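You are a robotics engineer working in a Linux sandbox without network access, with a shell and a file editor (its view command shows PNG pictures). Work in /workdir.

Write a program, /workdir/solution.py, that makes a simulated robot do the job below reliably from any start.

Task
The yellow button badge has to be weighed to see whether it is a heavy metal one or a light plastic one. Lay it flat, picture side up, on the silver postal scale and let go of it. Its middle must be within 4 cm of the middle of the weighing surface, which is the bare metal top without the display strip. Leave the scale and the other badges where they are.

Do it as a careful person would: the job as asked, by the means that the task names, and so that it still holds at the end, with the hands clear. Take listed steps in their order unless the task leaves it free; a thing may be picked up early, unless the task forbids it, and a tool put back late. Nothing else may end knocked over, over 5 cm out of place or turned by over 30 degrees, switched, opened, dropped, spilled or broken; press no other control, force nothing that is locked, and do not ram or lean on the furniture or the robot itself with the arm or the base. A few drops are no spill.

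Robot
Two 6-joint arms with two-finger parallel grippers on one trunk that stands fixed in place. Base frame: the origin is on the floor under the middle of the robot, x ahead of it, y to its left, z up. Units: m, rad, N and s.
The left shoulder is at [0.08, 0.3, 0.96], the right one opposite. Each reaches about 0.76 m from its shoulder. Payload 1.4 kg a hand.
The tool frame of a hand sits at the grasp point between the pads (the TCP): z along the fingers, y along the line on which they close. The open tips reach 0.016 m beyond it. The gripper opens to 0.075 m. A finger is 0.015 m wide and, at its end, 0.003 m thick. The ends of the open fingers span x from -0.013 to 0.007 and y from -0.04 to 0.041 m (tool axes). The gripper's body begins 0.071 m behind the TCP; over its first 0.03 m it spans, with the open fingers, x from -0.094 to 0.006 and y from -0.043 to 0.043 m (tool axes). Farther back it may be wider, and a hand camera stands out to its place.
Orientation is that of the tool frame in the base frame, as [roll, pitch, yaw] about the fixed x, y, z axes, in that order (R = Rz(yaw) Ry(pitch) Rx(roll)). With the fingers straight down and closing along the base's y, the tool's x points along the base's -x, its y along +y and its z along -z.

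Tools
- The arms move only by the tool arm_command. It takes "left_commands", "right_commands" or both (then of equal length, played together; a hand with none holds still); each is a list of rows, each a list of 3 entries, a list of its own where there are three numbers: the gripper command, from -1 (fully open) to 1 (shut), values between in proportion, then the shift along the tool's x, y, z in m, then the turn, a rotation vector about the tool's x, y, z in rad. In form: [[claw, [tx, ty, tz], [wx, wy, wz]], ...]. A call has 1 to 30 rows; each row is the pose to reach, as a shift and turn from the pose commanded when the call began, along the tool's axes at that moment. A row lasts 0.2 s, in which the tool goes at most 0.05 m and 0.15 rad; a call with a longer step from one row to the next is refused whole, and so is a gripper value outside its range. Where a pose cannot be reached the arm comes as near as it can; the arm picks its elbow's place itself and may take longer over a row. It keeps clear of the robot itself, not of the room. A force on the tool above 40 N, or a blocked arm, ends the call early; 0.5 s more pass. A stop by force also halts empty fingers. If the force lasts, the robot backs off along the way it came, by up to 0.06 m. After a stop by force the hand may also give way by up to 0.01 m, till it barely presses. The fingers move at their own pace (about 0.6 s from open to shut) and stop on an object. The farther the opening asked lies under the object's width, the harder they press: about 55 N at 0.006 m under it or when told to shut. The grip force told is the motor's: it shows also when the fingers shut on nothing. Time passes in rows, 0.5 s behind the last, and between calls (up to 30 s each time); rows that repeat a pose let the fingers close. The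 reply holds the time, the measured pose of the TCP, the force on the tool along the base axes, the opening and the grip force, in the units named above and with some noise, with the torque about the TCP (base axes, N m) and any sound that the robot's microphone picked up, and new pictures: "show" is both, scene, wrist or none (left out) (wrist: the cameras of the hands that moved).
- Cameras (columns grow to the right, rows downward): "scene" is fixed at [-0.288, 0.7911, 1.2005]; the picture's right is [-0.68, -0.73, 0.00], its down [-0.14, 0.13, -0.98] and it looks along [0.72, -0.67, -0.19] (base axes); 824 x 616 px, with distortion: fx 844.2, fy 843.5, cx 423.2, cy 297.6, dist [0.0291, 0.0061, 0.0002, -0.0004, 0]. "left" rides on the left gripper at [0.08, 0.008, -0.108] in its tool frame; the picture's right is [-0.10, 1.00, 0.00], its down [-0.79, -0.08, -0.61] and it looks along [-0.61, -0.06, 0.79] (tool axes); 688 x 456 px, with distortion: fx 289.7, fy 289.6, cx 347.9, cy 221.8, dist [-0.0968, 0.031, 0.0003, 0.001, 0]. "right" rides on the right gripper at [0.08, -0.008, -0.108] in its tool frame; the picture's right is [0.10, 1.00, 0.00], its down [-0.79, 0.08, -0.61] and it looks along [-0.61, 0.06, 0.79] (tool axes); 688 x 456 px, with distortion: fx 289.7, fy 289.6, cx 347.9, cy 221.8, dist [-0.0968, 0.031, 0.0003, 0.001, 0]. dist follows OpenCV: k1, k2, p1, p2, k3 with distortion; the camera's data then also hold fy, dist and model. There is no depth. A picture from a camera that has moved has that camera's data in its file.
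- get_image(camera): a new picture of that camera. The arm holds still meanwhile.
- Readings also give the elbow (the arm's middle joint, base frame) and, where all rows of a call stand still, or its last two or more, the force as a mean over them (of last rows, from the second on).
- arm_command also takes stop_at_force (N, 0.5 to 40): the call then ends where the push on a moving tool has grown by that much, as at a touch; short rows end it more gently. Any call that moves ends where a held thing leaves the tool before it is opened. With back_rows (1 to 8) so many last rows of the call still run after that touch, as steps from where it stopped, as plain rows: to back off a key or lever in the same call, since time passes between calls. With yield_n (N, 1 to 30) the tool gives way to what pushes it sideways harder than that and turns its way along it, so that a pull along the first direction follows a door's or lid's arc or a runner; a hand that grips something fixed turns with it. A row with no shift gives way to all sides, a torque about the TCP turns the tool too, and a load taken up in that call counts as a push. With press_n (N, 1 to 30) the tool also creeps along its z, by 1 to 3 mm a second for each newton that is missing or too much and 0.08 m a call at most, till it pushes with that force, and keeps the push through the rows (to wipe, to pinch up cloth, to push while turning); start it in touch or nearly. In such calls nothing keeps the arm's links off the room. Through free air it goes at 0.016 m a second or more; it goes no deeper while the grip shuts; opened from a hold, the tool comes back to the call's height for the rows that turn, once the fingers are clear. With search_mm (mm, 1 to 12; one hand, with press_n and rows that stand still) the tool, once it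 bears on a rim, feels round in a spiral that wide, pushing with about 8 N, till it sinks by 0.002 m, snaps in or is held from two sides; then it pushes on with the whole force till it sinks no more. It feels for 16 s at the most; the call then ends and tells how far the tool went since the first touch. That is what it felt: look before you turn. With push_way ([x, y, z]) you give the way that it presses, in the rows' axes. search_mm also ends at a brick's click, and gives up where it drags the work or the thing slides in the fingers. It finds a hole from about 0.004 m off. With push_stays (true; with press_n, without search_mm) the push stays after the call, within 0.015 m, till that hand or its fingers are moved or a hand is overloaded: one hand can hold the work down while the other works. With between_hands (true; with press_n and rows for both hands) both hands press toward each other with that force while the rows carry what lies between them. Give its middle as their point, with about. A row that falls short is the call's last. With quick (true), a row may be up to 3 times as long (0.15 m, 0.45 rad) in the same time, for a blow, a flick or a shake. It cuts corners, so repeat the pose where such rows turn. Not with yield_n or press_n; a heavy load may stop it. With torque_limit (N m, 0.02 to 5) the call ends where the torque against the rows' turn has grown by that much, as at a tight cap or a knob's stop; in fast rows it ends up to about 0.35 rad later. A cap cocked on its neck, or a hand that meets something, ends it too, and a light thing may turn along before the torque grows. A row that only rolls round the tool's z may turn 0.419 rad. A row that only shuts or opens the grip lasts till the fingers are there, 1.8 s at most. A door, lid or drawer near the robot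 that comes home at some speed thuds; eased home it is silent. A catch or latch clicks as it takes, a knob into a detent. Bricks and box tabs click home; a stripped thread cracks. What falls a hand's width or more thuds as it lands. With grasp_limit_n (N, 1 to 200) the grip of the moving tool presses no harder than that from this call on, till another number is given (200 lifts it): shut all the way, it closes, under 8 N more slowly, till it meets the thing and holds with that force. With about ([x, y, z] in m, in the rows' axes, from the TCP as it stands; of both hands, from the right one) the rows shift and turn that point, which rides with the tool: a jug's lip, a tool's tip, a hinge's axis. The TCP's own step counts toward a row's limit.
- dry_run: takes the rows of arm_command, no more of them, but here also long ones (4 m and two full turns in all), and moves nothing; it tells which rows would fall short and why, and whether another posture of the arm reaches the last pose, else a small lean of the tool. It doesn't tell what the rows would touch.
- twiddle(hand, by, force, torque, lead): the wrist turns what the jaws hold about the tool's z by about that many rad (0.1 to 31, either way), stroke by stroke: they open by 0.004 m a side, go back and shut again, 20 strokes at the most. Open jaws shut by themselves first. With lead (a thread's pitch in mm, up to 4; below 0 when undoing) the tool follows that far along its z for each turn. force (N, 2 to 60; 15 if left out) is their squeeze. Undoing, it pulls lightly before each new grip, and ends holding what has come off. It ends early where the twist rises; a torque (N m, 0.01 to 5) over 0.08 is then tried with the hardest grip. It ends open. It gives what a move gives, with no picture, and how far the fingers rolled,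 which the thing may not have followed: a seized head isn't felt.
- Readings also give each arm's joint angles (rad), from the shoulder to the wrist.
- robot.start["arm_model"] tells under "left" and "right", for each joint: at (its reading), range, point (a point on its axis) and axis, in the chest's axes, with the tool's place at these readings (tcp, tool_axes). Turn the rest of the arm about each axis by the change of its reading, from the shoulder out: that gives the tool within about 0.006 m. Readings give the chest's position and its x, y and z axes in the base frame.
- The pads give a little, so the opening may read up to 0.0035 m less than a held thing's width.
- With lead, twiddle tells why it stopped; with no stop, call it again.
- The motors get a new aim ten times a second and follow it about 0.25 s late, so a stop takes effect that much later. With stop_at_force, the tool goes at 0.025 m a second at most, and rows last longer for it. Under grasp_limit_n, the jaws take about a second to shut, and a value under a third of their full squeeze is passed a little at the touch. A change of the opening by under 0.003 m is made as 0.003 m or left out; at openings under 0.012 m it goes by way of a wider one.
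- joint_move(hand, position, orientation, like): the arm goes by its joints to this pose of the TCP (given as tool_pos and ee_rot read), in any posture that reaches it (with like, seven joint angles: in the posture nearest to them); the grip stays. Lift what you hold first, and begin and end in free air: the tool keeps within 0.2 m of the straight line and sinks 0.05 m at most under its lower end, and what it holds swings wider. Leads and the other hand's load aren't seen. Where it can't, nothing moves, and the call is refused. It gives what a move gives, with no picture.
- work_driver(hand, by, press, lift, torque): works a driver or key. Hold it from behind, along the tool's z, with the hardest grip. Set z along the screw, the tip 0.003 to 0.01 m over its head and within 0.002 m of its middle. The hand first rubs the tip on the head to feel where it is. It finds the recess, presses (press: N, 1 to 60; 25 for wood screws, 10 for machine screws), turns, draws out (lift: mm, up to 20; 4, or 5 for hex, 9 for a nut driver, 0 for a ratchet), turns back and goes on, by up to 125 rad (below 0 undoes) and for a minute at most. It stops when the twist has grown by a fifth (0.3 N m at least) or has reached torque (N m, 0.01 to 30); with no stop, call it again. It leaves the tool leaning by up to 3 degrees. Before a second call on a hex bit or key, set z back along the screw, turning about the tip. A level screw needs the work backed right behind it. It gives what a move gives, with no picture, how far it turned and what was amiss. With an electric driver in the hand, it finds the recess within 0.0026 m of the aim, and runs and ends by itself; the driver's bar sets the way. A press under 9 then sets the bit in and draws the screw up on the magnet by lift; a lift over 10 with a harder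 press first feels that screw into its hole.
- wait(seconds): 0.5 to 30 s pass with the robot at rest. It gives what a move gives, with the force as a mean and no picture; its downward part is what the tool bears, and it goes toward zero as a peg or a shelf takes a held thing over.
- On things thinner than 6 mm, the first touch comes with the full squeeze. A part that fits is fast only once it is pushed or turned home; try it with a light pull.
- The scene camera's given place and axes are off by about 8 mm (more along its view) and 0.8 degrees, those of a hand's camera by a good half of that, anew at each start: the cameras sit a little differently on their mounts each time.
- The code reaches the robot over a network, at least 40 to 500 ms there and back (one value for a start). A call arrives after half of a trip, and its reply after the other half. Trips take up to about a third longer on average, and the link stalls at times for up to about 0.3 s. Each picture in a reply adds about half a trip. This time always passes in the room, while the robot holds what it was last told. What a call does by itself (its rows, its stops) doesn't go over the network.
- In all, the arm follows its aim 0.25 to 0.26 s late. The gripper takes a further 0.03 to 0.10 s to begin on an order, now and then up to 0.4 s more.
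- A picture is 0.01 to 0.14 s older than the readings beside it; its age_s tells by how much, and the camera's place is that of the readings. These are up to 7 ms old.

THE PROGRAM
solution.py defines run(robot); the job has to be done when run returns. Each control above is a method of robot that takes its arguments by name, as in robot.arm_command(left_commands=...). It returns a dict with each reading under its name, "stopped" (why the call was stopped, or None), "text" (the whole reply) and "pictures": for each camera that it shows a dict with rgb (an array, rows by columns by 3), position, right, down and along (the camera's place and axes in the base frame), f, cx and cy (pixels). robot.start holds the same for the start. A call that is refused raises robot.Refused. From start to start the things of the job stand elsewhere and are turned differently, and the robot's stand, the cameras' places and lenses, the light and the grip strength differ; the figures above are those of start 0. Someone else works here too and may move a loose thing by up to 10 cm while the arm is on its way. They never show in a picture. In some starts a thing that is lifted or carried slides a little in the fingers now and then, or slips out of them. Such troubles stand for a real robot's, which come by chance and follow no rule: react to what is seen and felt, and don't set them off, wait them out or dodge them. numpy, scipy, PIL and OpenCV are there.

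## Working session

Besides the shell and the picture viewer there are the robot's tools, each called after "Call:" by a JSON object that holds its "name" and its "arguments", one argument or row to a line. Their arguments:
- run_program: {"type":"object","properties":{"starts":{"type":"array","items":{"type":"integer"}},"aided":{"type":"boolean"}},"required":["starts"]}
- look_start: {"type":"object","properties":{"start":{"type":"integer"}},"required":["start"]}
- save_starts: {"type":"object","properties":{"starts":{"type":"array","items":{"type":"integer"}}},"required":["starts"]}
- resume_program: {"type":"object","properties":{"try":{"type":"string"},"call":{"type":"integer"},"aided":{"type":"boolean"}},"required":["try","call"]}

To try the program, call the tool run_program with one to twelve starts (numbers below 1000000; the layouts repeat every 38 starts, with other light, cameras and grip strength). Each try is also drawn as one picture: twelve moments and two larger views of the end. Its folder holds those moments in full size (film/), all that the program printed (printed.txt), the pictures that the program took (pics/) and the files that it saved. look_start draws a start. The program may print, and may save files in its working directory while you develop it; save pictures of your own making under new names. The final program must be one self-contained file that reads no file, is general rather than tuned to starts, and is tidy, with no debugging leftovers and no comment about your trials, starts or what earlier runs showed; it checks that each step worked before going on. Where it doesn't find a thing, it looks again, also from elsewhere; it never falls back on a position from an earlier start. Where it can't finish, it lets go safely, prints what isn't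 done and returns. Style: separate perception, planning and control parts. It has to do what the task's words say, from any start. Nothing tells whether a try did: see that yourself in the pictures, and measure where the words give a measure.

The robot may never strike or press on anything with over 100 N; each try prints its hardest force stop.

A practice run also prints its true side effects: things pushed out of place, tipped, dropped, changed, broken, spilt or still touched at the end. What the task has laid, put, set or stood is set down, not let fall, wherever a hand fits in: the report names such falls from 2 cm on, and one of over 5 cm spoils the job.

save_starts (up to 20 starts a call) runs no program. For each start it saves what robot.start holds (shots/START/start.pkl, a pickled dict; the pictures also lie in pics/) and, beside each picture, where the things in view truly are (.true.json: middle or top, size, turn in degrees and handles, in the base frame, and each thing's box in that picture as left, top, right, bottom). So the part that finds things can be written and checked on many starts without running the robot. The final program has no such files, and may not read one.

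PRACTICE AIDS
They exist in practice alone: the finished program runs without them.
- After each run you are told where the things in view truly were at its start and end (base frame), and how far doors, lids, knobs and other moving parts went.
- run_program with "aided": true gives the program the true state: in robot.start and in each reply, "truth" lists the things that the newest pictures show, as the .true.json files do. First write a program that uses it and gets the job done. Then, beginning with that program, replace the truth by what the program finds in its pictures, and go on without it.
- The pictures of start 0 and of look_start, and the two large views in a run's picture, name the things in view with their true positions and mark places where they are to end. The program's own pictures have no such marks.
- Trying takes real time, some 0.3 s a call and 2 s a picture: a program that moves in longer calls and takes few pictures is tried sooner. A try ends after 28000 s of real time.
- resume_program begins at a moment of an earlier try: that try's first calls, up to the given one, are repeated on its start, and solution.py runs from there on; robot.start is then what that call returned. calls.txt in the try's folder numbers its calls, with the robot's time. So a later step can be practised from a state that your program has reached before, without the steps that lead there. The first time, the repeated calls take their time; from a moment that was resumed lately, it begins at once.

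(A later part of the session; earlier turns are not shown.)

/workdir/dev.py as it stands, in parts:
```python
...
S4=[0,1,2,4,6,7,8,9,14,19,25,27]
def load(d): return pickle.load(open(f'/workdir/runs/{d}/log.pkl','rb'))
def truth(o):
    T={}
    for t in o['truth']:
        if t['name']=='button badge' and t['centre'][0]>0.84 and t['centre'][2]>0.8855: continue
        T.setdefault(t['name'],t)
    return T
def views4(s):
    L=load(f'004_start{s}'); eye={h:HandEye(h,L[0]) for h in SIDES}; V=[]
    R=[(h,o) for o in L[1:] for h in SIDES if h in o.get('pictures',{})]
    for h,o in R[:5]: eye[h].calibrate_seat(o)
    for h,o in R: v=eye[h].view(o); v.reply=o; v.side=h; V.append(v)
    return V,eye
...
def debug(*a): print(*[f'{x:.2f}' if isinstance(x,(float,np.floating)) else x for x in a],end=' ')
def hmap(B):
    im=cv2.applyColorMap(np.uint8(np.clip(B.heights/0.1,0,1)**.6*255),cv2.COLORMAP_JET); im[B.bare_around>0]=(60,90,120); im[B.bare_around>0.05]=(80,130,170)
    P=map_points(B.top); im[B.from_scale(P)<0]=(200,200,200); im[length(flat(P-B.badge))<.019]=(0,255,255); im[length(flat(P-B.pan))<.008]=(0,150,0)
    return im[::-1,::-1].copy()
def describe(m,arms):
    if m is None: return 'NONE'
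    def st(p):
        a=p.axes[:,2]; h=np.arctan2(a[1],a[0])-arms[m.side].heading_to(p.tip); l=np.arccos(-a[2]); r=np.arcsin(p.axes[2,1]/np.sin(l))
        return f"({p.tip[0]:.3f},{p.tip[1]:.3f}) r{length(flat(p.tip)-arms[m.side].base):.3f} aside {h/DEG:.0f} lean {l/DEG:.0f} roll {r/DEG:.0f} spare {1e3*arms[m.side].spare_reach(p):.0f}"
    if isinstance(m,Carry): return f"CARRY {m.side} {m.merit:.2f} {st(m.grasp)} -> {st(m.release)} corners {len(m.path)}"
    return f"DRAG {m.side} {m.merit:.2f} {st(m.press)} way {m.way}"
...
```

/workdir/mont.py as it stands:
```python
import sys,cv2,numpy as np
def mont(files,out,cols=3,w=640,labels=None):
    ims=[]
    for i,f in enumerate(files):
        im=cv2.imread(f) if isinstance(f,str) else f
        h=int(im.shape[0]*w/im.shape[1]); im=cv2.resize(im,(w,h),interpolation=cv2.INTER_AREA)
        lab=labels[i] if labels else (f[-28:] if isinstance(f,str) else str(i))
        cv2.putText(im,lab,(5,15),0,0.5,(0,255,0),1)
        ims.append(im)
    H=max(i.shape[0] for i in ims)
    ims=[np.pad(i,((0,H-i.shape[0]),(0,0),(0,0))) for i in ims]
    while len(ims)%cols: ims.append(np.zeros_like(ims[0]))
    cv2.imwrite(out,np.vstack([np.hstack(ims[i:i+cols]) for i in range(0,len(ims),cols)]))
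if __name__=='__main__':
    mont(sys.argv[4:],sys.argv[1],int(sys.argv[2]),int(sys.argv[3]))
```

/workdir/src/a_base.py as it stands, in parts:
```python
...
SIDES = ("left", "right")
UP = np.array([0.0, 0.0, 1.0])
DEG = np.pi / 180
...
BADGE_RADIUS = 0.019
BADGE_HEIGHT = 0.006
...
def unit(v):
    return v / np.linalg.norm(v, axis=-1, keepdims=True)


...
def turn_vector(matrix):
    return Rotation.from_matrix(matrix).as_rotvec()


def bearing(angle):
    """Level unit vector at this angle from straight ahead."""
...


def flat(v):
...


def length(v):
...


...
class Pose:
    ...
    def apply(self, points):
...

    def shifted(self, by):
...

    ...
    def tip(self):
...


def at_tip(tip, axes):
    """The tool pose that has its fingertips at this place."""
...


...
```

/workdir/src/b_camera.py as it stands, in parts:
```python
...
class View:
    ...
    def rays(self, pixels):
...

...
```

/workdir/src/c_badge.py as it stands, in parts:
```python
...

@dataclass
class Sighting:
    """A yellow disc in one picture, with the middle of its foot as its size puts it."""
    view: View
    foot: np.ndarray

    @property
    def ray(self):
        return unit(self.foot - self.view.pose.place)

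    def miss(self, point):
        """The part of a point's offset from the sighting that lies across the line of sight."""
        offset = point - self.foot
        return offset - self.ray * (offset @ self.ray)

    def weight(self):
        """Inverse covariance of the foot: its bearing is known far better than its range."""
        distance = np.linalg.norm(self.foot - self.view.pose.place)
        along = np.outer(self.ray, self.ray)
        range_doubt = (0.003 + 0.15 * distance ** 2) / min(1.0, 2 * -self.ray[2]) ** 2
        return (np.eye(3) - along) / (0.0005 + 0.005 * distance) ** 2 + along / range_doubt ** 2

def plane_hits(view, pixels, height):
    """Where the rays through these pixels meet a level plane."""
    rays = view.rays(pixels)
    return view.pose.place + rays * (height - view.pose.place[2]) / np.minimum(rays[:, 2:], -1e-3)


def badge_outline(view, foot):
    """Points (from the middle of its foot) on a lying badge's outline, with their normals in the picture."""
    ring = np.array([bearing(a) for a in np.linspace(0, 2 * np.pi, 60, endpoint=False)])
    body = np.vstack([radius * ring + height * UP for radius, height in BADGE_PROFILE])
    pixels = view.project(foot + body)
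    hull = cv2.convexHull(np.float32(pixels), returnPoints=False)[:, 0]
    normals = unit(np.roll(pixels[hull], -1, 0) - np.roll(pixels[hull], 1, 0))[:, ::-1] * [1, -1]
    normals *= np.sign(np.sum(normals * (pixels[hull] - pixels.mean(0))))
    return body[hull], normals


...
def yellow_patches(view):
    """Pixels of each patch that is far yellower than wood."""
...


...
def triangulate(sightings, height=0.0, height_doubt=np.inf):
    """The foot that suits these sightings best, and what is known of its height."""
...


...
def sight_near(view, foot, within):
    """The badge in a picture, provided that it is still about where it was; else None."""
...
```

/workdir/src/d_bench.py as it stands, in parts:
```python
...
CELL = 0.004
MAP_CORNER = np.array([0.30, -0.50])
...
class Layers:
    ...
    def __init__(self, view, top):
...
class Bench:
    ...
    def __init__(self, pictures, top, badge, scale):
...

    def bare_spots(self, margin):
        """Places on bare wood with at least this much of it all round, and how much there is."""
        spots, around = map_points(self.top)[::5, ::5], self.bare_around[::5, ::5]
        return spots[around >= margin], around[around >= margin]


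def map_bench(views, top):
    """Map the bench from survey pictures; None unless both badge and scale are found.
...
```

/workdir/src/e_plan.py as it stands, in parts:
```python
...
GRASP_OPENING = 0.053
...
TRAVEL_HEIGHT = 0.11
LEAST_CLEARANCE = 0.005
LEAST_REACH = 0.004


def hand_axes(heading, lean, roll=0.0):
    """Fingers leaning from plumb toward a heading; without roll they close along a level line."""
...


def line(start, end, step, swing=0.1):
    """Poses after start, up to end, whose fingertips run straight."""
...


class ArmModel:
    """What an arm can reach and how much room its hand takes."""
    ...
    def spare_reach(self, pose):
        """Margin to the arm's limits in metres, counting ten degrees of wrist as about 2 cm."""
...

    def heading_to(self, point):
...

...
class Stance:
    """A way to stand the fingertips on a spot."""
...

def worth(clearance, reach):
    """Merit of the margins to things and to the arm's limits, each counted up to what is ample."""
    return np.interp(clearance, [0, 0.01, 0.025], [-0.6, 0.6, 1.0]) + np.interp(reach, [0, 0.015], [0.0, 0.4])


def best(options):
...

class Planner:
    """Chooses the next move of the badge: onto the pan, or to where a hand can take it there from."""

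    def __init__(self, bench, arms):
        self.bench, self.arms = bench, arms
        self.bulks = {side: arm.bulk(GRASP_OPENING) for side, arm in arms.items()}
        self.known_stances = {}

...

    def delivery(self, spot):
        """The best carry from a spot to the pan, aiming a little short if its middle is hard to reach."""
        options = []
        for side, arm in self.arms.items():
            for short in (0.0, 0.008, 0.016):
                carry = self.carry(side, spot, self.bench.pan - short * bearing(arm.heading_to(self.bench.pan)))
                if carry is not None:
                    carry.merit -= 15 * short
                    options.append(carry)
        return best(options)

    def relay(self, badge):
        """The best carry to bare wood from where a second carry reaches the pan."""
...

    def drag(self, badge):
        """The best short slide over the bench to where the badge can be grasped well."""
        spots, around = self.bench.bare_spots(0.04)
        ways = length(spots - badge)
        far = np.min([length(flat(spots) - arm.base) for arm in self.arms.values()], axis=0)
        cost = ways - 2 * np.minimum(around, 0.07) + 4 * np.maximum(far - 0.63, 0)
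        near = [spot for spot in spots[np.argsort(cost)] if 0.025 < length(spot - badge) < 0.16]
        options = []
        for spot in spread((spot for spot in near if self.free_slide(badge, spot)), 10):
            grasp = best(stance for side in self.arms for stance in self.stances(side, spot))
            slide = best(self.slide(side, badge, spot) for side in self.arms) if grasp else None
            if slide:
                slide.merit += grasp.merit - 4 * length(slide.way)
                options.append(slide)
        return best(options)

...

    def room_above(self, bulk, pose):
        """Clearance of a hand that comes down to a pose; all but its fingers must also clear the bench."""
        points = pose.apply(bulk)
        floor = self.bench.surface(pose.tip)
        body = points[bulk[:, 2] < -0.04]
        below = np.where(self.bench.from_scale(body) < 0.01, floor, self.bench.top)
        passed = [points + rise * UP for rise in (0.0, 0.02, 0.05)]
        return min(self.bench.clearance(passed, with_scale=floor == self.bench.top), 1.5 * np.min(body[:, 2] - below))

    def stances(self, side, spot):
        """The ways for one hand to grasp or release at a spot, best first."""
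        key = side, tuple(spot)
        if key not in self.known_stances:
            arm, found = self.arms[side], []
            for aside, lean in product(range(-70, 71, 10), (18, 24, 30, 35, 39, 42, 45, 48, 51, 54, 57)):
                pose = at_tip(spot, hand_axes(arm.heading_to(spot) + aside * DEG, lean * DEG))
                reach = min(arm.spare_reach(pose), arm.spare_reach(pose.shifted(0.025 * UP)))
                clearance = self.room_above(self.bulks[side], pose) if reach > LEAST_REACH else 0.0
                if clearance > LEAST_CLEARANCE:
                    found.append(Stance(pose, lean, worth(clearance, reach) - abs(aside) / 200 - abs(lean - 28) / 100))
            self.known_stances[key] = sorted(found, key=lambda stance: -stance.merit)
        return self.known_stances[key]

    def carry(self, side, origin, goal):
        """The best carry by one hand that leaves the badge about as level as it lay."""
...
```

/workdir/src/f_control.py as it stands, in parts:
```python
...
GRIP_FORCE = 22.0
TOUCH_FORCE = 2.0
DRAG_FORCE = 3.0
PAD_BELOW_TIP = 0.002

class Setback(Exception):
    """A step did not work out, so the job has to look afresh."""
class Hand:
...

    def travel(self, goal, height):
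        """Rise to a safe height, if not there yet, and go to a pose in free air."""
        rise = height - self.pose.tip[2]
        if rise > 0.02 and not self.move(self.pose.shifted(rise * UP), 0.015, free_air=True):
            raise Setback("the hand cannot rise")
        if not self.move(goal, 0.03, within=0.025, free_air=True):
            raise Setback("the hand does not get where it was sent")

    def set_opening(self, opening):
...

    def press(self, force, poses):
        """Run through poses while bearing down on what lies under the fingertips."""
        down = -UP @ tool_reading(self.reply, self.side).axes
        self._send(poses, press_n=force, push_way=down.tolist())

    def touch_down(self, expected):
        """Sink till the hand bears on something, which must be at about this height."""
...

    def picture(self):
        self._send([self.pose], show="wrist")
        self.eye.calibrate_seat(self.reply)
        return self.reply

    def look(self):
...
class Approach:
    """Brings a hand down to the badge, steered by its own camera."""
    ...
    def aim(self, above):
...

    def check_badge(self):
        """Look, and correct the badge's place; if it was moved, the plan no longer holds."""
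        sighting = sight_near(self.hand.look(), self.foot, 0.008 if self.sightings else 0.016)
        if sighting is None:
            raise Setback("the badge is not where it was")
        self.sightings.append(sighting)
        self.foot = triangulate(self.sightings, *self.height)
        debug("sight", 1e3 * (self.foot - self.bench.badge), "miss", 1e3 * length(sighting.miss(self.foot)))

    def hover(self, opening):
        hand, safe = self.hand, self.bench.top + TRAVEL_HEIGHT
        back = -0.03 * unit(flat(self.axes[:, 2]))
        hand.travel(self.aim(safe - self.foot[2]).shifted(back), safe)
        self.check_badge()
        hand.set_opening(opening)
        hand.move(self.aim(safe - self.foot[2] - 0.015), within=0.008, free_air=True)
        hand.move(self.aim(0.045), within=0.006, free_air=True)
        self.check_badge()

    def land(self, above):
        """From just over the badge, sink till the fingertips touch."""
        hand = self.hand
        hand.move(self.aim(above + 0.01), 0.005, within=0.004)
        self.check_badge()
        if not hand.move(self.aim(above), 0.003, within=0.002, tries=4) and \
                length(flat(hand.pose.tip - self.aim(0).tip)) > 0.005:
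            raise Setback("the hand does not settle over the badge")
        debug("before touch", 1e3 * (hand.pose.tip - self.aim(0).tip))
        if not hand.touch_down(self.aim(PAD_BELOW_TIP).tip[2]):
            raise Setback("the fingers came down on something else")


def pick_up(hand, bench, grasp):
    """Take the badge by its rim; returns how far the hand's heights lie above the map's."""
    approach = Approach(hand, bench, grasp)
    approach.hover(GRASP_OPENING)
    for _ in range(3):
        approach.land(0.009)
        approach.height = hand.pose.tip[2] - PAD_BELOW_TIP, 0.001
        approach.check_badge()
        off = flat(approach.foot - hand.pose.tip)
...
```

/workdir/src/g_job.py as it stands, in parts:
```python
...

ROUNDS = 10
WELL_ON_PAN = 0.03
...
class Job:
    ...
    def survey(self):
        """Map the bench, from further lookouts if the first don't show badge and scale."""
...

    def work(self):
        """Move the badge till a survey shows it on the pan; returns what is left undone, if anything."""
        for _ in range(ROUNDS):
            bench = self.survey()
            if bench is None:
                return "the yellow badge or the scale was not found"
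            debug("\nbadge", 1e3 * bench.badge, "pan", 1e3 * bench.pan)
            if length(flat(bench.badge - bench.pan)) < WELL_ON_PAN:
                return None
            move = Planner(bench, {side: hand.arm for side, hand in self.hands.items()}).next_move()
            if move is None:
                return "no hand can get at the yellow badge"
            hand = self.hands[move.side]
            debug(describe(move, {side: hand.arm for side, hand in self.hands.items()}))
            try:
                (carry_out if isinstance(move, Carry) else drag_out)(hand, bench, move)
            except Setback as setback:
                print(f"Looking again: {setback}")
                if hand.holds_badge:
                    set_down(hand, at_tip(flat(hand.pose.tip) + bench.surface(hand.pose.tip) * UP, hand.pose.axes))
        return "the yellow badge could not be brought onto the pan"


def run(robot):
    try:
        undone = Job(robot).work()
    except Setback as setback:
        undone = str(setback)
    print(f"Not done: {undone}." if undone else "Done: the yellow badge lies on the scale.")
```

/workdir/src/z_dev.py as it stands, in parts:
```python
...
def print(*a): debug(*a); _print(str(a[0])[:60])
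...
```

```bash
cd /workdir && python - <<'EOF'
import re
def sub(path, old, new):
    s=open(path).read(); assert s.count(old)==1,(path,old[:50],s.count(old)); open(path,'w').write(s.replace(old,new))
def between(path, a, b, new):
    s=open(path).read(); i=s.index(a); j=s.index(b,i) if b else len(s); open(path,'w').write(s[:i]+new+s[j:])

# ---- perception
between('src/c_badge.py','def plane_hits','def badge_outline','')
open('src/c_badge.py','a').write('''

def glimpsed(view, foot):
    """Whether yellow shows at a place, even if a finger or a grazing view spoils its outline."""
    middle = foot + BADGE_HEIGHT / 2 * UP - view.pose.place
    return any(length(np.cross(unit(view.rays(patch).mean(0)), middle)) < 0.7 * BADGE_RADIUS
               for patch in yellow_patches(view))


''')
sub('src/d_bench.py','''    def bare_spots(self, margin):''','''    def bare_at(self, point):
        """How far bare wood reaches all round a place."""
        return ndimage.map_coordinates(self.bare_around, (point[:2, None] - MAP_CORNER[:, None]) / CELL, order=1)[0]

    def bare_spots(self, margin):''')

# ---- planning
P='src/e_plan.py'
between(P,'@dataclass\nclass Carry','def worth','''@dataclass
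class Carry:
    """Pick the badge up at a pose, take it along a low path and set it down."""
    side: str
    pose: Pose
    path: list
    release: Pose
    merit: float


@dataclass
class Nudge:
    """Stand a shut hand behind the badge and push it a short way over the bench."""
    side: str
    pose: Pose
    way: np.ndarray
    merit: float


''')
between(P,'    def __init__(self, bench, arms):','    def delivery','''    def __init__(self, bench, arms, tried):
        self.bench, self.arms, self.tried = bench, arms, tried
        self.bulks = {side: arm.bulk(GRASP_OPENING) for side, arm in arms.items()}
        self.known_stances = {}

    def next_move(self):
        badge = self.bench.badge
        move = self.delivery(badge)
        if move is None or move.merit < 0.8:
            move = best([move, self.relay(badge)])
        if move is None or move.merit < 0.4:
            move = self.nudge(badge) or move
        return move

    def mistrust(self, pose):
        """Loss of merit for a pose that is much like ones that have left the badge where it is."""
        return sum(0.3 for other in self.tried if length(flat(other.tip - pose.tip)) < 0.015
                   and length(turn_vector(other.axes.T @ pose.axes)) < 14 * DEG)

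''')
between(P,'    def drag(self, badge)','    def room_above','''    def ease_of_grasp(self, spot):
        """Merit of the best grasp at a spot; where there is none, less the farther out it lies."""
        stance = best(stance for side in self.arms for stance in self.stances(side, spot))
        distance = min(length(flat(spot) - arm.base) for arm in self.arms.values())
        return max(stance.merit, -0.5) if stance else -0.5 - 20 * max(distance - 0.65, 0)

    def nudge(self, badge):
        """The best short push toward where the badge is easier to grasp."""
        ways = [far * bearing(angle) for far in (0.025, 0.045) for angle in np.arange(24) * np.pi / 12]
        now = self.ease_of_grasp(badge)
        gains = [(self.ease_of_grasp(badge + way) - now, way) for way in ways if self.free_slide(badge, way)]
        options = []
        for gain, way in sorted(gains, key=lambda pair: -pair[0]):
            push = best(self.push(side, badge, way) for side in self.arms) if gain > 0.1 else None
            if push:
                push.merit += gain + 10 * min(self.bench.bare_at(badge + way), 0.055)
                options.append(push)
            if len(options) == 8:
                break
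        return best(options)

    def free_slide(self, badge, way):
        """Whether the badge can slide this way and veer a little without meeting anything."""
        room = [self.bench.clearance(badge + share * way + BADGE_HEIGHT / 2 * UP) for share in np.linspace(0, 1, 7)]
        return self.bench.bare_at(badge + way) > 0.032 and min(room[1:]) > min(0.03, room[0] - 0.001)

    def push(self, side, badge, way):
        """The best way for one hand to push the badge; rolling the hand lets it lean, and reach, farther."""
        arm, options = self.arms[side], []
        bulk, direction = arm.bulk(0.0), unit(way)
        for aside, lean, roll in product((-40, -20, 0, 20, 40), range(30, 70, 3), (-55, -35, 0, 35, 55)):
            heading = arm.heading_to(badge) + aside * DEG
            forward = bearing(heading)
            # A leaning finger that pulls meets the rim with its underside, some way behind its tip.
            overhang = 0.004 * np.tan(lean * DEG) if direction @ forward < 0 else 0.0
            gap = BADGE_RADIUS + 0.005 + 0.005 * length(np.cross(direction, forward))
            axes = hand_axes(heading, lean * DEG, roll * DEG)
            pose = at_tip(badge - gap * direction + overhang * forward + 0.003 * abs(axes[2, 1]) * UP, axes)
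            poses = [pose.shifted(share * (way + NUDGE_LEAD * direction)) for share in (0, 0.5, 1)]
            reach = min(arm.spare_reach(p) for p in poses + [pose.shifted(0.025 * UP)])
            clearance = min(self.room_above(bulk, p) for p in poses) if reach > LEAST_REACH / 2 else 0.0
            if clearance > LEAST_CLEARANCE:
                merit = worth(clearance, reach) - (abs(aside) + abs(roll)) / 300 - lean / 100 - self.mistrust(pose)
                options.append(Nudge(side, pose, way, merit))
        return best(options)

''')
sub(P,'''                    found.append(Stance(pose, lean, worth(clearance, reach) - abs(aside) / 200 - abs(lean - 28) / 100))
''','''                    merit = worth(clearance, reach) - abs(aside) / 200 - abs(lean - 28) / 100 - self.mistrust(pose)
                    found.append(Stance(pose, lean, merit))
''')
sub(P,'LEAST_REACH = 0.004\n','LEAST_REACH = 0.004\nNUDGE_LEAD = 0.004\n')

# ---- control
C='src/f_control.py'
sub(C,'TOUCH_FORCE = 2.0\nDRAG_FORCE = 3.0\n','TOUCH_STEP = 0.004\n')
between(C,'    def press(self','    def picture','''    def touch_down(self, aim):
        """Sink in small steps till the hand rests on something; tells whether that was at the aim's height.

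        Friction halts the joints for a step or two in free air as well, so
        it takes more halts to believe in a touch that comes too early.
        """
        halts, trace = 0, []
        for _ in range(25):
            height = self.pose.tip[2] - aim.tip[2]
            if halts >= (3 if height < 0.003 else 6):
                break
            self.move(aim.shifted((height - TOUCH_STEP) * UP), tries=1)
            halts = halts + 1 if self.pose.tip[2] - aim.tip[2] > height - 0.0008 else 0
            trace.append(self.pose.tip[2] - aim.tip[2])
        debug("touch", 1e3 * np.array(trace), 1e3 * (self.pose.tip - aim.tip)[:2], self.reply[self.side + "_force"])
        return abs(self.pose.tip[2] - aim.tip[2]) < 0.009

''')
between(C,'    def check_badge(self)',None,'''    def check_badge(self):
        """Look, and correct the badge's place; if it was moved, the plan no longer holds."""
        view = self.hand.look()
        sighting = sight_near(view, self.foot, 0.008 if self.sightings else 0.02)
        if sighting is not None:
            self.sightings.append(sighting)
            self.foot = triangulate(self.sightings, *self.height)
            debug("sight", 1e3 * (self.foot - self.bench.badge), "miss", 1e3 * length(sighting.miss(self.foot)))
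        elif not (self.sightings and glimpsed(view, self.foot)):
            raise Setback("the badge is not where it was")
        else:
            debug("glimpsed")

    def hover(self, opening):
        hand, safe = self.hand, self.bench.top + TRAVEL_HEIGHT
        hand.travel(self.aim(safe - self.foot[2]).shifted(-0.09 * flat(self.axes[:, 2])), safe)
        self.check_badge()
        hand.set_opening(opening)
        hand.move(self.aim(safe - self.foot[2] - 0.01), within=0.008, free_air=True)
        hand.move(self.aim(0.045), within=0.006, free_air=True)
        self.check_badge()

    def land(self):
        """From just over the badge, sink till the fingertips touch what it lies on."""
        hand = self.hand
        hand.move(self.aim(0.02), 0.005, within=0.004)
        self.check_badge()
        if not hand.move(self.aim(0.011), 0.003, within=0.002, tries=4) and \\
                length(flat(hand.pose.tip - self.aim(0).tip)) > 0.005:
            raise Setback("the hand does not settle over the badge")
        if not hand.touch_down(self.aim(PAD_BELOW_TIP)):
            raise Setback("the fingers came down on something else")


def pick_up(hand, bench, grasp):
    """Take the badge by its rim; returns how far the hand's heights lie above the map's."""
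    approach = Approach(hand, bench, grasp)
    approach.hover(GRASP_OPENING)
    for _ in range(3):
        approach.land()
        approach.height = hand.pose.tip[2] - PAD_BELOW_TIP, 0.001
        approach.check_badge()
        off = flat(approach.foot - hand.pose.tip)
        debug("off", 1e3 * off @ hand_axes(np.arctan2(*grasp.axes[1::-1, 2]), 0) * [-1, 1, 0])
        if length(off) < 0.005:
            break
        hand.rise(hand.pose.tip[2] + 0.022)
    else:
        raise Setback("the fingers do not come down beside the badge")
    lift = hand.pose.tip[2] - grasp.tip[2]
    hand.set_opening(0.0)
    debug("width", hand.reply[hand.side + "_grip_width"] * 1e3)
    if not hand.holds_badge:
        raise Setback("the fingers missed the badge")
    return lift


def carry_along(hand, legs, passed):
    """Follow a path in short, checked legs, noting those that are done."""
    for pose in legs:
        hand.move(pose, within=0.008, tries=2)
        debug("leg", round(1e3 * (hand.pose.tip - pose.tip)[2]), end="")
        if not hand.holds_badge:
            raise Setback("the badge slipped from the fingers")
        if hand.pose.tip[2] < pose.tip[2] - 0.008 or length(flat(hand.pose.tip - pose.tip)) > 0.012:
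            raise Setback("the hand strayed from its path")
        passed.append(pose)


def set_down(hand, release):
    """Lower the badge till it bears on what is under it, and only then let go."""
    hand.move(release.shifted(0.008 * UP), 0.004, within=0.005)
    hand.touch_down(release)
    hand.set_opening(GRASP_OPENING + 0.004)


def carry_out(hand, bench, carry):
    """Do a carry; if it fails with the badge still in hand, put that back where it lay."""
    lift = pick_up(hand, bench, carry.pose) * UP
    origin, corners = hand.pose, [corner.shifted(lift) for corner in carry.path]
    passed = [origin.shifted((corners[0].tip[2] - origin.tip[2]) * UP)]
    try:
        if not hand.rise(corners[0].tip[2]):
            raise Setback("the badge does not come up")
        carry_along(hand, [pose for a, b in zip(corners, corners[1:]) for pose in line(a, b, 0.045, 0.3)], passed)
        set_down(hand, carry.release.shifted(lift))
    except Setback:
        if hand.holds_badge:
            for pose in reversed(passed):
                hand.move(pose, within=0.008)
            set_down(hand, origin)
        raise


def nudge_out(hand, bench, nudge):
    """Do a nudge, with the fingertips sliding lightly over the bench."""
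    approach = Approach(hand, bench, nudge.pose)
    approach.hover(0.0)
    approach.land()
    start = at_tip(hand.pose.tip, nudge.pose.axes)
    way = nudge.way + NUDGE_LEAD * unit(nudge.way) + flat(approach.aim(0).tip - start.tip)
    for pose in line(start, start.shifted(way), 0.007):
        hand.move(pose, 0.004, tries=1)
        debug("p", 1e3 * (hand.pose.tip - pose.tip), end="")
        if length(hand.pose.tip - pose.tip) > 0.02:
            raise Setback("the badge does not slide")


''')
sub(C,'''    def travel(self, goal, height):''','''    def rise(self, height):
        """Go straight up from a touch."""
        return self.move(self.pose.shifted((height - self.pose.tip[2]) * UP), 0.005, within=0.006, tries=5)

    def travel(self, goal, height):''')

# ---- job
G='src/g_job.py'
between(G,'    def work(self)','def run(robot)','''    def work(self):
        """Move the badge till a survey shows it on the pan; returns what is left undone, if anything."""
        arms, tried = {side: hand.arm for side, hand in self.hands.items()}, []
        while True:
            bench = self.survey()
            if bench is None:
                return "the yellow badge or the scale was not found"
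            debug("\\nbadge", 1e3 * bench.badge, "pan", 1e3 * bench.pan)
            if length(flat(bench.badge - bench.pan)) < WELL_ON_PAN:
                return None
            if len(tried) == MOST_MOVES:
                return "the yellow badge could not be brought onto the pan"
            move = Planner(bench, arms, tried).next_move()
            if move is None:
                return "no hand can get at the yellow badge"
            debug(describe(move, arms))
            tried.append(move.pose)
            try:
                (carry_out if isinstance(move, Carry) else nudge_out)(self.hands[move.side], bench, move)
            except Setback as setback:
                print(f"Looking again: {setback}")


''')
sub(G,'ROUNDS = 10','MOST_MOVES = 12')
for f in ('src/z_dev.py','dev.py'):
    s=open(f).read().replace('m.grasp','m.pose').replace('m.press','m.pose').replace('DRAG','NUDGE'); open(f,'w').write(s)
EOF
./build.sh; cat > t19.py <<'EOF'
from dev import *
import time,dev
dev.debug=lambda *a:None
for s in S4:
    L=load(f'004_start{s}'); V,eye=views4(s); V=V[:5]; T=truth(V[3].reply)
    B=map_bench(V,None); t0=time.time()
    arms={h:ArmModel(L[0],eye[h]) for h in SIDES}
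    m=Planner(B,arms,[]).next_move()
    print(s,describe(m,arms),f'{time.time()-t0:.1f}s')
    if s in(4,27):
      if s==4: B.badge=np.array([.748,-.019,B.top])
      for k in range(5):
        t0=time.time(); m=Planner(B,arms,[]).next_move(); print('   ',describe(m,arms),f'{time.time()-t0:.1f}s')
        if not isinstance(m,Nudge): break
        B.badge=B.badge+m.way
EOF
python t19.py
```

```text
1237 solution.py
0 CARRY left 0.68 (0.698,0.238) r0.641 aside 30 lean 51 roll 0 spare 25 -> (0.602,-0.012) r0.625 aside 0 lean 51 roll 0 spare 61 corners 2 1.3s
1 CARRY left 1.44 (0.496,0.185) r0.451 aside 0 lean 48 roll 0 spare 183 -> (0.550,-0.116) r0.643 aside 0 lean 48 roll 0 spare 21 corners 2 0.3s
2 CARRY left 1.79 (0.555,0.218) r0.502 aside 0 lean 30 roll 0 spare 91 -> (0.554,0.064) r0.548 aside 0 lean 30 roll 0 spare 42 corners 2 0.2s
4 NUDGE left 3.10 (0.700,-0.035) r0.722 aside -19 lean 60 roll 55 spare 17 way [-0.03  0.03  0.  ] 4.6s
    NONE 4.1s
6 CARRY left 1.17 (0.649,0.176) r0.602 aside 0 lean 35 roll 0 spare 23 -> (0.540,-0.020) r0.577 aside 0 lean 35 roll 0 spare 47 corners 2 1.3s
7 CARRY left 1.34 (0.557,0.369) r0.502 aside -60 lean 24 roll 0 spare 29 -> (0.550,0.124) r0.521 aside -0 lean 24 roll 0 spare 35 corners 2 0.2s
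8 CARRY left 1.17 (0.584,0.072) r0.571 aside -50 lean 45 roll 0 spare 41 -> (0.626,-0.052) r0.666 aside 0 lean 51 roll 0 spare 26 corners 2 0.1s
9 CARRY left 1.48 (0.596,0.061) r0.587 aside 10 lean 45 roll 0 spare 58 -> (0.510,-0.144) r0.632 aside 0 lean 48 roll 0 spare 24 corners 2 0.3s
14 CARRY left 1.59 (0.519,0.207) r0.468 aside 10 lean 42 roll 0 spare 152 -> (0.506,-0.092) r0.594 aside 0 lean 42 roll 0 spare 35 corners 2 0.3s
19 CARRY left 1.79 (0.483,0.307) r0.424 aside 0 lean 30 roll 0 spare 127 -> (0.554,0.084) r0.539 aside 0 lean 30 roll 0 spare 41 corners 2 0.2s
25 CARRY left 1.67 (0.643,0.205) r0.591 aside -0 lean 39 roll 0 spare 25 -> (0.540,0.100) r0.520 aside 0 lean 39 roll 0 spare 92 corners 2 1.2s
27 NUDGE left 2.90 (0.766,0.205) r0.712 aside 18 lean 63 roll 55 spare 14 way [-0.03 -0.03  0.  ] 4.9s
    NUDGE left 2.90 (0.766,0.205) r0.712 aside 18 lean 63 roll 55 spare 14 way [-0.03 -0.03  0.  ] 4.8s
    CARRY left 1.36 (0.707,0.153) r0.664 aside -0 lean 48 roll 0 spare 19 -> (0.606,-0.032) r0.639 aside -0 lean 48 roll 0 spare 38 corners 2 0.1s
```

```bash
cd /workdir && cat > t20.py <<'EOF'
from dev import *
import time,dev
dev.debug=lambda *a:None
s=4
L=load(f'004_start{s}'); V,eye=views4(s); V=V[:5]; T=truth(V[3].reply)
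B=map_bench(V,None); arms={h:ArmModel(L[0],eye[h]) for h in SIDES}
print(B.badge,B.scale.place)
B.badge=np.array([.748,-.019,B.top])
cv2.imwrite('tmp/a.png',cv2.resize(hmap(B),None,fx=3,fy=3,interpolation=cv2.INTER_NEAREST))
P=Planner(B,arms,[])
now=P.ease_of_grasp(B.badge)
for a in range(0,360,15):
    way=0.045*bearing(a*DEG)
    print(a,P.free_slide(B.badge,way),round(P.ease_of_grasp(B.badge+way)-now,2),[describe(P.push(h,B.badge,way),arms) for h in SIDES])
a=arms['left']
for lean in (60,63,66,69,72):
  for roll in (35,55,70,90):
    ax=hand_axes(0,lean*DEG,roll*DEG); bulk=a.bulk(0)
    D=max(d for d in np.arange(.6,.8,.001) if a.spare_reach(at_tip(a.base+[d,0,.884],ax))>0.002)
    pts=at_tip(np.zeros(3),ax).apply(bulk)[bulk[:,2]<-.04]
    print(lean,roll,round(D,3),round(1e3*pts[:,2].min()),end=' | ')
  print()
EOF
python t20.py
```

```text
[ 0.68 -0.01  0.88] [ 0.66 -0.15  0.89]
0 True -0.84 ['NONE', 'NONE']
15 True -0.89 ['NONE', 'NONE']
30 True -0.84 ['NONE', 'NONE']
45 True -0.64 ['NONE', 'NONE']
60 True -0.41 ['NONE', 'NONE']
75 True -0.18 ['NONE', 'NONE']
90 True 0.05 ['NONE', 'NONE']
105 True 0.26 ['NONE', 'NONE']
120 True 0.42 ['NONE', 'NONE']
135 True 0.54 ['NONE', 'NONE']
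150 True 0.59 ['NONE', 'NONE']
165 True 0.71 ['NONE', 'NONE']
180 True 0.83 ['NONE', 'NONE']
195 True 0.89 ['NONE', 'NONE']
210 False 0.89 ['NONE', 'NONE']
225 False 0.83 ['NONE', 'NONE']
240 False 0.7 ['NONE', 'NONE']
255 False 0.53 ['NONE', 'NONE']
270 False 0.32 ['NONE', 'NONE']
285 False 0.09 ['NONE', 'NONE']
300 False -0.15 ['NONE', 'NONE']
315 False -0.37 ['NONE', 'NONE']
330 True -0.57 ['NONE', 'NONE']
345 True -0.73 ['NONE', 'NONE']
60 35 0.724 -4 | 60 55 0.731 11 | 60 70 0.737 7 | 60 90 0.747 5 | 
63 35 0.735 -11 | 63 55 0.74 6 | 63 70 0.746 2 | 63 90 0.755 0 | 
66 35 0.744 -19 | 66 55 0.749 0 | 66 70 0.754 -3 | 66 90 0.762 -5 | 
69 35 0.753 -26 | 69 55 0.757 -6 | 69 70 0.762 -8 | 69 90 0.768 -10 | 
72 35 0.761 -34 | 72 55 0.764 -13 | 72 70 0.768 -12 | 72 90 0.773 -15 | 
```

View /workdir/tmp/a.png

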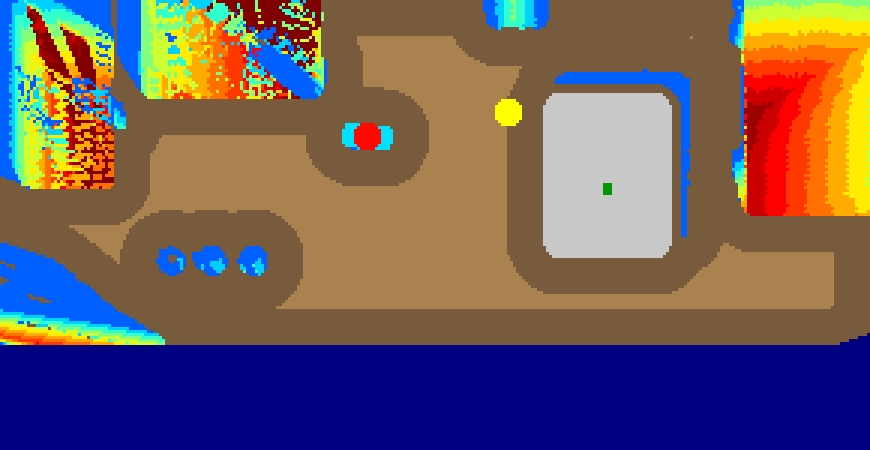

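Call:
{"name": "run_program", "arguments": {
  "starts": [27,23,0,6,25]
}}

```text
start 27: the program ran to its end; ended at 247 s after 146 calls; force stops 0; side effects: none; picture: runs/009_start27/film.png
truly, at the start (base frame, m): button badge middle [0.737, 0.185, 0.883], turned 132.0 degrees; postal scale pan top [0.602, -0.032, 0.898], turned 90.0 degrees; badge blank middle [0.6, 0.32, 0.883], turned 100.0 degrees; badge blank middle [0.6, 0.375, 0.883], turned 50.0 degrees; badge blank middle [0.6, 0.43, 0.883], turned 0.0 degrees; rubber stamp middle [0.67, 0.288, 0.919], turned -90.0 degrees; postal scale middle [0.62, -0.032, 0.889], turned 90.0 degrees; postal scale tare button middle [0.706, 0.023, 0.899], slid to -0.0 (shut 0.0, open 0.002)
truly, at the end (base frame, m): button badge middle [0.601, -0.027, 0.901], turned 110.0 degrees; postal scale pan top [0.602, -0.032, 0.898], turned 90.0 degrees; badge blank middle [0.6, 0.32, 0.883], turned 100.0 degrees; badge blank middle [0.6, 0.375, 0.883], turned 50.0 degrees; badge blank middle [0.6, 0.43, 0.883], turned 0.0 degrees; rubber stamp middle [0.67, 0.288, 0.919], turned -90.0 degrees; postal scale middle [0.62, -0.032, 0.889], turned 90.0 degrees
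truly, parts that move: postal scale tare button slides from 0 (shut) to 2 (open) mm: -0 at the start, -0 to -0 on the way, -0 at the end
Looking again: the hand does not settle over the badge
Done: the yellow badge lies on the scale.

start 23: the program ran to its end; ended at 133 s after 68 calls; force stops 0; side effects: none; picture: runs/009_start23/film.png
truly, at the start (base frame, m): button badge middle [0.728, 0.223, 0.883], turned 174.0 degrees; postal scale pan top [0.602, 0.049, 0.898], turned 90.0 degrees; badge blank middle [0.6, 0.32, 0.883], turned 100.0 degrees; badge blank middle [0.6, 0.375, 0.883], turned 50.0 degrees; badge blank middle [0.6, 0.43, 0.883], turned 0.0 degrees; rubber stamp middle [0.67, 0.369, 0.919], turned -90.0 degrees; postal scale middle [0.62, 0.049, 0.889], turned 90.0 degrees; postal scale tare button middle [0.706, 0.104, 0.899], slid to -0.0 (shut 0.0, open 0.002)
truly, at the end (base frame, m): button badge middle [0.597, 0.048, 0.901], turned 155.0 degrees; postal scale pan top [0.602, 0.049, 0.898], turned 90.0 degrees; badge blank middle [0.6, 0.32, 0.883], turned 100.0 degrees; badge blank middle [0.6, 0.375, 0.883], turned 50.0 degrees; badge blank middle [0.6, 0.43, 0.883], turned 0.0 degrees; rubber stamp middle [0.67, 0.369, 0.919], turned -90.0 degrees; postal scale middle [0.62, 0.049, 0.889], turned 90.0 degrees
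truly, parts that move: postal scale tare button slides from 0 (shut) to 2 (open) mm: -0 at the start, -0 to -0 on the way, -0 at the end
Done: the yellow badge lies on the scale.

start 0: the program ran to its end; ended at 114 s after 72 calls; force stops 0; side effects: none; picture: runs/009_start0/film.png
truly, at the start (base frame, m): button badge middle [0.696, 0.239, 0.883], turned 49.0 degrees; postal scale pan top [0.602, -0.01, 0.898], turned 90.0 degrees; badge blank middle [0.6, 0.37, 0.883], turned 100.0 degrees; badge blank middle [0.6, 0.425, 0.883], turned 50.0 degrees; badge blank middle [0.6, 0.48, 0.883], turned 0.0 degrees; rubber stamp middle [0.67, 0.31, 0.919], turned -90.0 degrees; postal scale middle [0.62, -0.01, 0.889], turned 90.0 degrees; postal scale tare button middle [0.706, 0.045, 0.899], slid to -0.0 (shut 0.0, open 0.002); band shirt middle [0.821, -0.425, 0.885], its own corners [[0.703, -0.285, 0.882], [0.932, -0.284, 0.882], [0.773, -0.371, 0.883], [0.868, -0.371, 0.885]], 33% lying open; open disc mailer middle [0.64, -0.67, 0.888], turned -90.0 degrees
truly, at the end (base frame, m): button badge middle [0.602, -0.008, 0.901], turned -5.0 degrees; postal scale pan top [0.602, -0.01, 0.898], turned 90.0 degrees; badge blank middle [0.6, 0.37, 0.883], turned 100.0 degrees; badge blank middle [0.6, 0.425, 0.883], turned 50.0 degrees; rubber stamp middle [0.67, 0.31, 0.919], turned -90.0 degrees; badge blank middle [0.6, 0.48, 0.883], turned 0.0 degrees; postal scale middle [0.62, -0.01, 0.889], turned 90.0 degrees
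truly, parts that move: postal scale tare button slides from 0 (shut) to 2 (open) mm: -0 at the start, -0 to -0 on the way, -0 at the end
Done: the yellow badge lies on the scale.

start 6: the program ran to its end; ended at 203 s after 124 calls; force stops 0; side effects: none; picture: runs/009_start6/film.png
truly, at the start (base frame, m): button badge middle [0.644, 0.178, 0.883], turned 167.0 degrees; postal scale pan top [0.707, -0.1, 0.898], turned 90.0 degrees; badge blank middle [0.55, 0.37, 0.883], turned 100.0 degrees; badge blank middle [0.55, 0.425, 0.883], turned 50.0 degrees; badge blank middle [0.55, 0.48, 0.883], turned 0.0 degrees; postal scale middle [0.725, -0.1, 0.889], turned 90.0 degrees; rubber stamp middle [0.775, 0.22, 0.919], turned -90.0 degrees; band shirt middle [0.771, -0.425, 0.885], its own corners [[0.653, -0.285, 0.882], [0.882, -0.284, 0.882], [0.723, -0.371, 0.883], [0.818, -0.371, 0.885]], 33% lying open; open disc mailer middle [0.59, -0.67, 0.888], turned -90.0 degrees
truly, at the end (base frame, m): button badge middle [0.696, -0.104, 0.901], turned 126.0 degrees; postal scale pan top [0.707, -0.1, 0.898], turned 90.0 degrees; badge blank middle [0.55, 0.37, 0.883], turned 100.0 degrees; badge blank middle [0.55, 0.425, 0.883], turned 50.0 degrees; badge blank middle [0.55, 0.48, 0.883], turned 0.0 degrees
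truly, parts that move: postal scale tare button slides from 0 (shut) to 2 (open) mm: -0 at the start, -0 to -0 on the way, -0 at the end
Done: the yellow badge lies on the scale.

start 25: the program ran to its end; ended at 197 s after 124 calls; force stops 0; side effects: none; picture: runs/009_start25/film.png
truly, at the start (base frame, m): button badge middle [0.649, 0.202, 0.883], turned 130.0 degrees; postal scale pan top [0.642, -0.1, 0.898], turned 90.0 degrees; badge blank middle [0.6, 0.37, 0.883], turned 100.0 degrees; rubber stamp middle [0.71, 0.22, 0.919], turned -90.0 degrees; postal scale middle [0.66, -0.1, 0.889], turned 90.0 degrees; postal scale tare button middle [0.746, -0.045, 0.899], slid to -0.0 (shut 0.0, open 0.002); band shirt middle [0.821, -0.425, 0.885], its own corners [[0.703, -0.285, 0.882], [0.932, -0.284, 0.882], [0.773, -0.371, 0.883], [0.868, -0.371, 0.885]], 33% lying open; open disc mailer middle [0.64, -0.67, 0.888], turned -90.0 degrees
truly, at the end (base frame, m): button badge middle [0.636, -0.102, 0.901], turned 91.0 degrees; postal scale pan top [0.642, -0.1, 0.898], turned 90.0 degrees; badge blank middle [0.6, 0.37, 0.883], turned 100.0 degrees; badge blank middle [0.6, 0.425, 0.883], turned 50.0 degrees; badge blank middle [0.6, 0.48, 0.883], turned 0.0 degrees; postal scale middle [0.66, -0.1, 0.889], turned 90.0 degrees; rubber stamp middle [0.71, 0.22, 0.919], turned -90.0 degrees
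truly, parts that move: postal scale tare button slides from 0 (shut) to 2 (open) mm: -0 at the start, -0 to -0 on the way, -0 at the end
Done: the yellow badge lies on the scale.
```

```bash
cd /workdir; for s in 27 23 0 6 25; do echo "== $s"; cat runs/009_start$s/dbg.txt; done
```

```text
== 27
#6 #8 #10 #12 #14 #16 scale 0.85
stamp [0.4] 0.58

badge [736.2 187.  883.4] pan [602.  -28.  901.4]
NUDGE left 2.79 (0.767,0.195) r0.715 aside 19 lean 63 roll 55 spare 6 way [-43.5 -11.6   0. ]
#18 sight [ 5.8 -9.5  2.3] miss 0.20
#22 sight [ 2.5 -8.1  5.6] miss 0.38
[short#23] [short#24] [short#25] #26 sight [ 1.3 -7.4  7.6] miss 1.66
[short#27] [short#28] [short#29] [short#30] Looking again: the hand does not settle over the badge
#36 #38 #40 #42 #44 #46 scale 0.86
stamp [0.4 0.4] 0.55

badge [734.7 187.1 883.4] pan [598.  -28.  901.4]
NUDGE left 2.66 (0.755,0.212) r0.701 aside 18 lean 60 roll 55 spare 15 way [-22.5 -39.    0. ]
#48 sight [ 6.2 -8.9  3.1] miss 0.28
#52 sight [ 3.6 -8.   5.8] miss 0.43
#54 sight [ 3.1 -7.7  7.1] miss 1.22
touch [13.2 16.5 14.8  7.5  1.6  1.5  0.8  0.7] [ 0.9 -0.9] [-1.5, 0.0, 0.4]
p [ 2.5  3.1 -0.1] p [ 1.7  5.  -0. ] p [-0.4  1.3  0.2] p [-1.3 -0.8  0. ] p [-0.8  0.1  0. ] p [-0.3  0.1  0.4] p [ 0.5 -0.6 -0.5] #80 #82 #84 #86 #88 #90 scale 0.87
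stamp [0.4] 0.55

badge [712.7 150.9 883.4] pan [602.  -32.  901.4]
CARRY left 1.12 (0.713,0.151) r0.670 aside 0 lean 51 roll 0 spare 23 -> (0.602,-0.032) r0.636 aside -0 lean 51 roll 0 spare 51 corners 2
#92 sight [ 5.2 -7.8  1.8] miss 0.18
#97 sight [ 3.6 -7.5  4.9] miss 1.09
#101 sight [ 4.4 -7.5  4.4] miss 0.47
touch [ 4.6  0.  -0.2 -0.6 -0.7] [ 2.1 -0.5] [-0.7, -0.8, 3.0]
#108 sight [ 5.4 -7.8  3.9] miss 0.29
off [-1.2 -0.2  0. ]
width 36.30
leg 4 leg -1 leg 0 leg 1 leg 2 touch [9.9 6.8 6.1 4.6 2.8 0.9 0.8 0.8 0.7] [ 3.9 -3. ] [-2.0, 1.7, 2.4]
#136 #138 #140 #142 #144 #146 scale 0.87
stamp [0.4 0.3] 0.53

badge [600.9 -24.1 901.4] pan [602.  -28.  901.4]
Done: the yellow badge lies on the scale.
== 23
#6 #8 #10 #12 #14 #16 scale 0.88
stamp [0.5 0.5] 1.00

badge [726.8 223.4 880.1] pan [598.   48.  898.1]
CARRY left 1.10 (0.727,0.223) r0.671 aside -0 lean 51 roll 0 spare 19 -> (0.598,0.048) r0.594 aside 0 lean 51 roll 0 spare 88 corners 2
#18 sight [ 4.2 -2.5  0.3] miss 0.03
#22 sight [ 3.6 -2.2  1.4] miss 0.39
#25 sight [ 3.6 -1.7  1.5] miss 0.77
touch [ 0.2  0.1 -0.2 -0.6] [ 0.9 -0.1] [0.2, -0.5, 3.5]
#31 sight [ 4.8 -1.4  1. ] miss 1.28
off [0.4 0.5 0. ]
width 36.90
leg -2 leg 0 leg -1 leg 1 leg 1 touch [12.  11.8 10.6  9.2  6.9  0.8  0.1  0.  -0.2] [ 3.1 -2.1] [1.1, 0.0, 3.2]
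#58 #60 #62 #64 #66 #68 scale 0.89
stamp [0.5 0.3] 0.86

badge [596.7  48.6 898.1] pan [598.   48.  898.1]
Done: the yellow badge lies on the scale.
== 0
#6 #8 #10 #12 #14 #16 scale 0.84
stamp [0.4 0.4] 1.00

badge [697.8 239.2 879.6] pan [598.  -12.  897.6]
CARRY left 0.71 (0.698,0.239) r0.641 aside 30 lean 51 roll 0 spare 22 -> (0.598,-0.012) r0.622 aside 0 lean 51 roll 0 spare 62 corners 2
#18 sight [ 3.9 -1.3  1. ] miss 0.11
#22 sight [ 1.8 -0.4  3.4] miss 1.18
#25 sight [-1.2 -1.2  5.4] miss 1.01
touch [6.5 4.3 3.  1.5 0.7 0.5 0.3] [ 0.5 -0.3] [3.9, -0.1, 2.9]
#36 sight [-2.1 -2.3  5.8] miss 1.98
off [-1.6 -0.1  0. ]
width 36.50
leg -4 leg 2 leg 2 leg -1 leg 1 leg 0 leg 3 touch [ 7.4  1.4  0.3  0.   0.  -0.5] [ 2.5 -1.2] [-5.9, 3.8, 1.3]
[short#55] #62 #64 #66 #68 #70 #72 scale 0.85
stamp [0.4 0.3] 0.87

badge [602.2  -8.3 897.6] pan [602.  -12.  897.6]
Done: the yellow badge lies on the scale.
== 6
#6 #8 #10 #12 #14 #16 scale 0.71
stamp [0.5 0.2] 1.00

badge [650.  176.7 876.2] pan [ 710.  -104.   894.2]
CARRY left 1.16 (0.650,0.177) r0.603 aside 0 lean 35 roll 0 spare 22 -> (0.540,-0.020) r0.577 aside 0 lean 35 roll 0 spare 46 corners 2
#18 sight [ 1.5 -2.   2.9] miss 0.25
#22 sight [-1.2 -1.7  5.9] miss 0.50
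#26 sight [-1.9 -1.6  6.8] miss 0.51
touch [10.5  7.3  6.2  4.5  1.7  1.5  1.3  1.2] [ 0.2 -0.6] [0.7, -0.2, 3.0]
#38 sight [-3.4 -1.2  7.9] miss 0.43
off [-2.   0.6  0. ]
width 36.80
leg -7 leg -1 leg -1 leg 0 leg 1 leg 7 touch [4.6 2.1 2.8 2.  1.8 1.4 1.4] [ 1.8 -0.7] [-0.9, 2.2, 4.5]
#64 #66 #68 #70 #72 #74 scale 0.74
stamp [0.4 0.3] 0.91

badge [542.4 -17.  876.2] pan [ 710.  -104.   894.2]
CARRY right 1.13 (0.542,-0.017) r0.559 aside -0 lean 48 roll 0 spare 105 -> (0.702,-0.106) r0.671 aside 0 lean 54 roll 0 spare 18 corners 2
#76 sight [ 0.2 -1.9 -0.2] miss 0.02
#80 sight [ 2.3 -0.3 -1.6] miss 0.12
#82 sight [ 3.3 -0.1 -2.2] miss 0.48
touch [ 5.3  1.7 -0.3 -0.6 -0.9 -1. ] [1.3 1.6] [-1.7, -1.7, 5.3]
#90 sight [ 4.8  0.6 -3.2] miss 0.41
off [-0.3 -0.9  0. ]
width 36.70
leg 2 leg -2 leg 3 leg -1 leg 0 touch [2.3 0.6 0.5 0.4 0.3] [ 0.7 -0.1] [3.3, 1.3, 2.8]
#114 #116 #118 #120 #122 #124 scale 0.71
stamp [0.4 0.2] 0.93

badge [ 695.7 -104.1  894.2] pan [ 710.  -100.   894.2]
Done: the yellow badge lies on the scale.
== 25
#6 #8 #10 #12 #14 #16 scale 0.78
stamp [0.5 0.3] 0.89

badge [643.6 204.4 879.5] pan [638.  -96.  897.5]
CARRY left 1.67 (0.644,0.204) r0.591 aside 0 lean 39 roll 0 spare 25 -> (0.540,0.060) r0.537 aside 0 lean 39 roll 0 spare 77 corners 2
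#18 sight [-0.5  1.2 -1.2] miss 0.12
#22 sight [ 3.5  0.7 -3.8] miss 0.28
#26 sight [ 6.3  0.7 -6.5] miss 1.12
touch [ 7.6  6.8  0.5 -2.7 -3.5 -3.6 -3.7] [-0.  -0.1] [-2.4, 0.8, 4.9]
#36 sight [ 11.    0.1 -10. ] miss 0.80
off [4.6 0.2 0. ]
width 35.90
leg 1 leg 1 leg 0 leg 0 touch [ 3.5  1.6 -0.5 -0.6 -0.7 -0.7] [ 2.8 -1.5] [0.9, -0.4, 4.6]
#60 #62 #64 #66 #68 #70 scale 0.80
stamp [0.6 0.3] 0.97

badge [541.1  54.5 879.5] pan [638.  -96.  897.5]
CARRY right 1.64 (0.541,0.055) r0.598 aside 0 lean 42 roll 0 spare 55 -> (0.638,-0.096) r0.613 aside 0 lean 42 roll 0 spare 35 corners 2
#72 sight [1.9 5.6 3.2] miss 0.30
#77 sight [0.  4.3 6.3] miss 0.76
#79 sight [-0.4  3.9  7.2] miss 0.64
touch [10.3 10.8  8.8  2.9  1.6 -0.3 -0.5 -0.7 -0.7] [1.1 1.6] [2.0, 1.3, 5.9]
#92 sight [0.2 4.1 6.7] miss 0.58
off [-1.3 -0.8  0. ]
width 35.90
leg 5 leg 6 leg 8 leg 0 touch [ 1.2 -0.1 -0.5 -0.7 -0.9] [0.5 0.4] [1.1, -0.1, 1.5]
#114 #116 #118 #120 #122 #124 scale 0.82
stamp [0.5 0.3] 0.92

badge [636.7 -99.5 897.5] pan [638.  -96.  897.5]
Done: the yellow badge lies on the scale.
```

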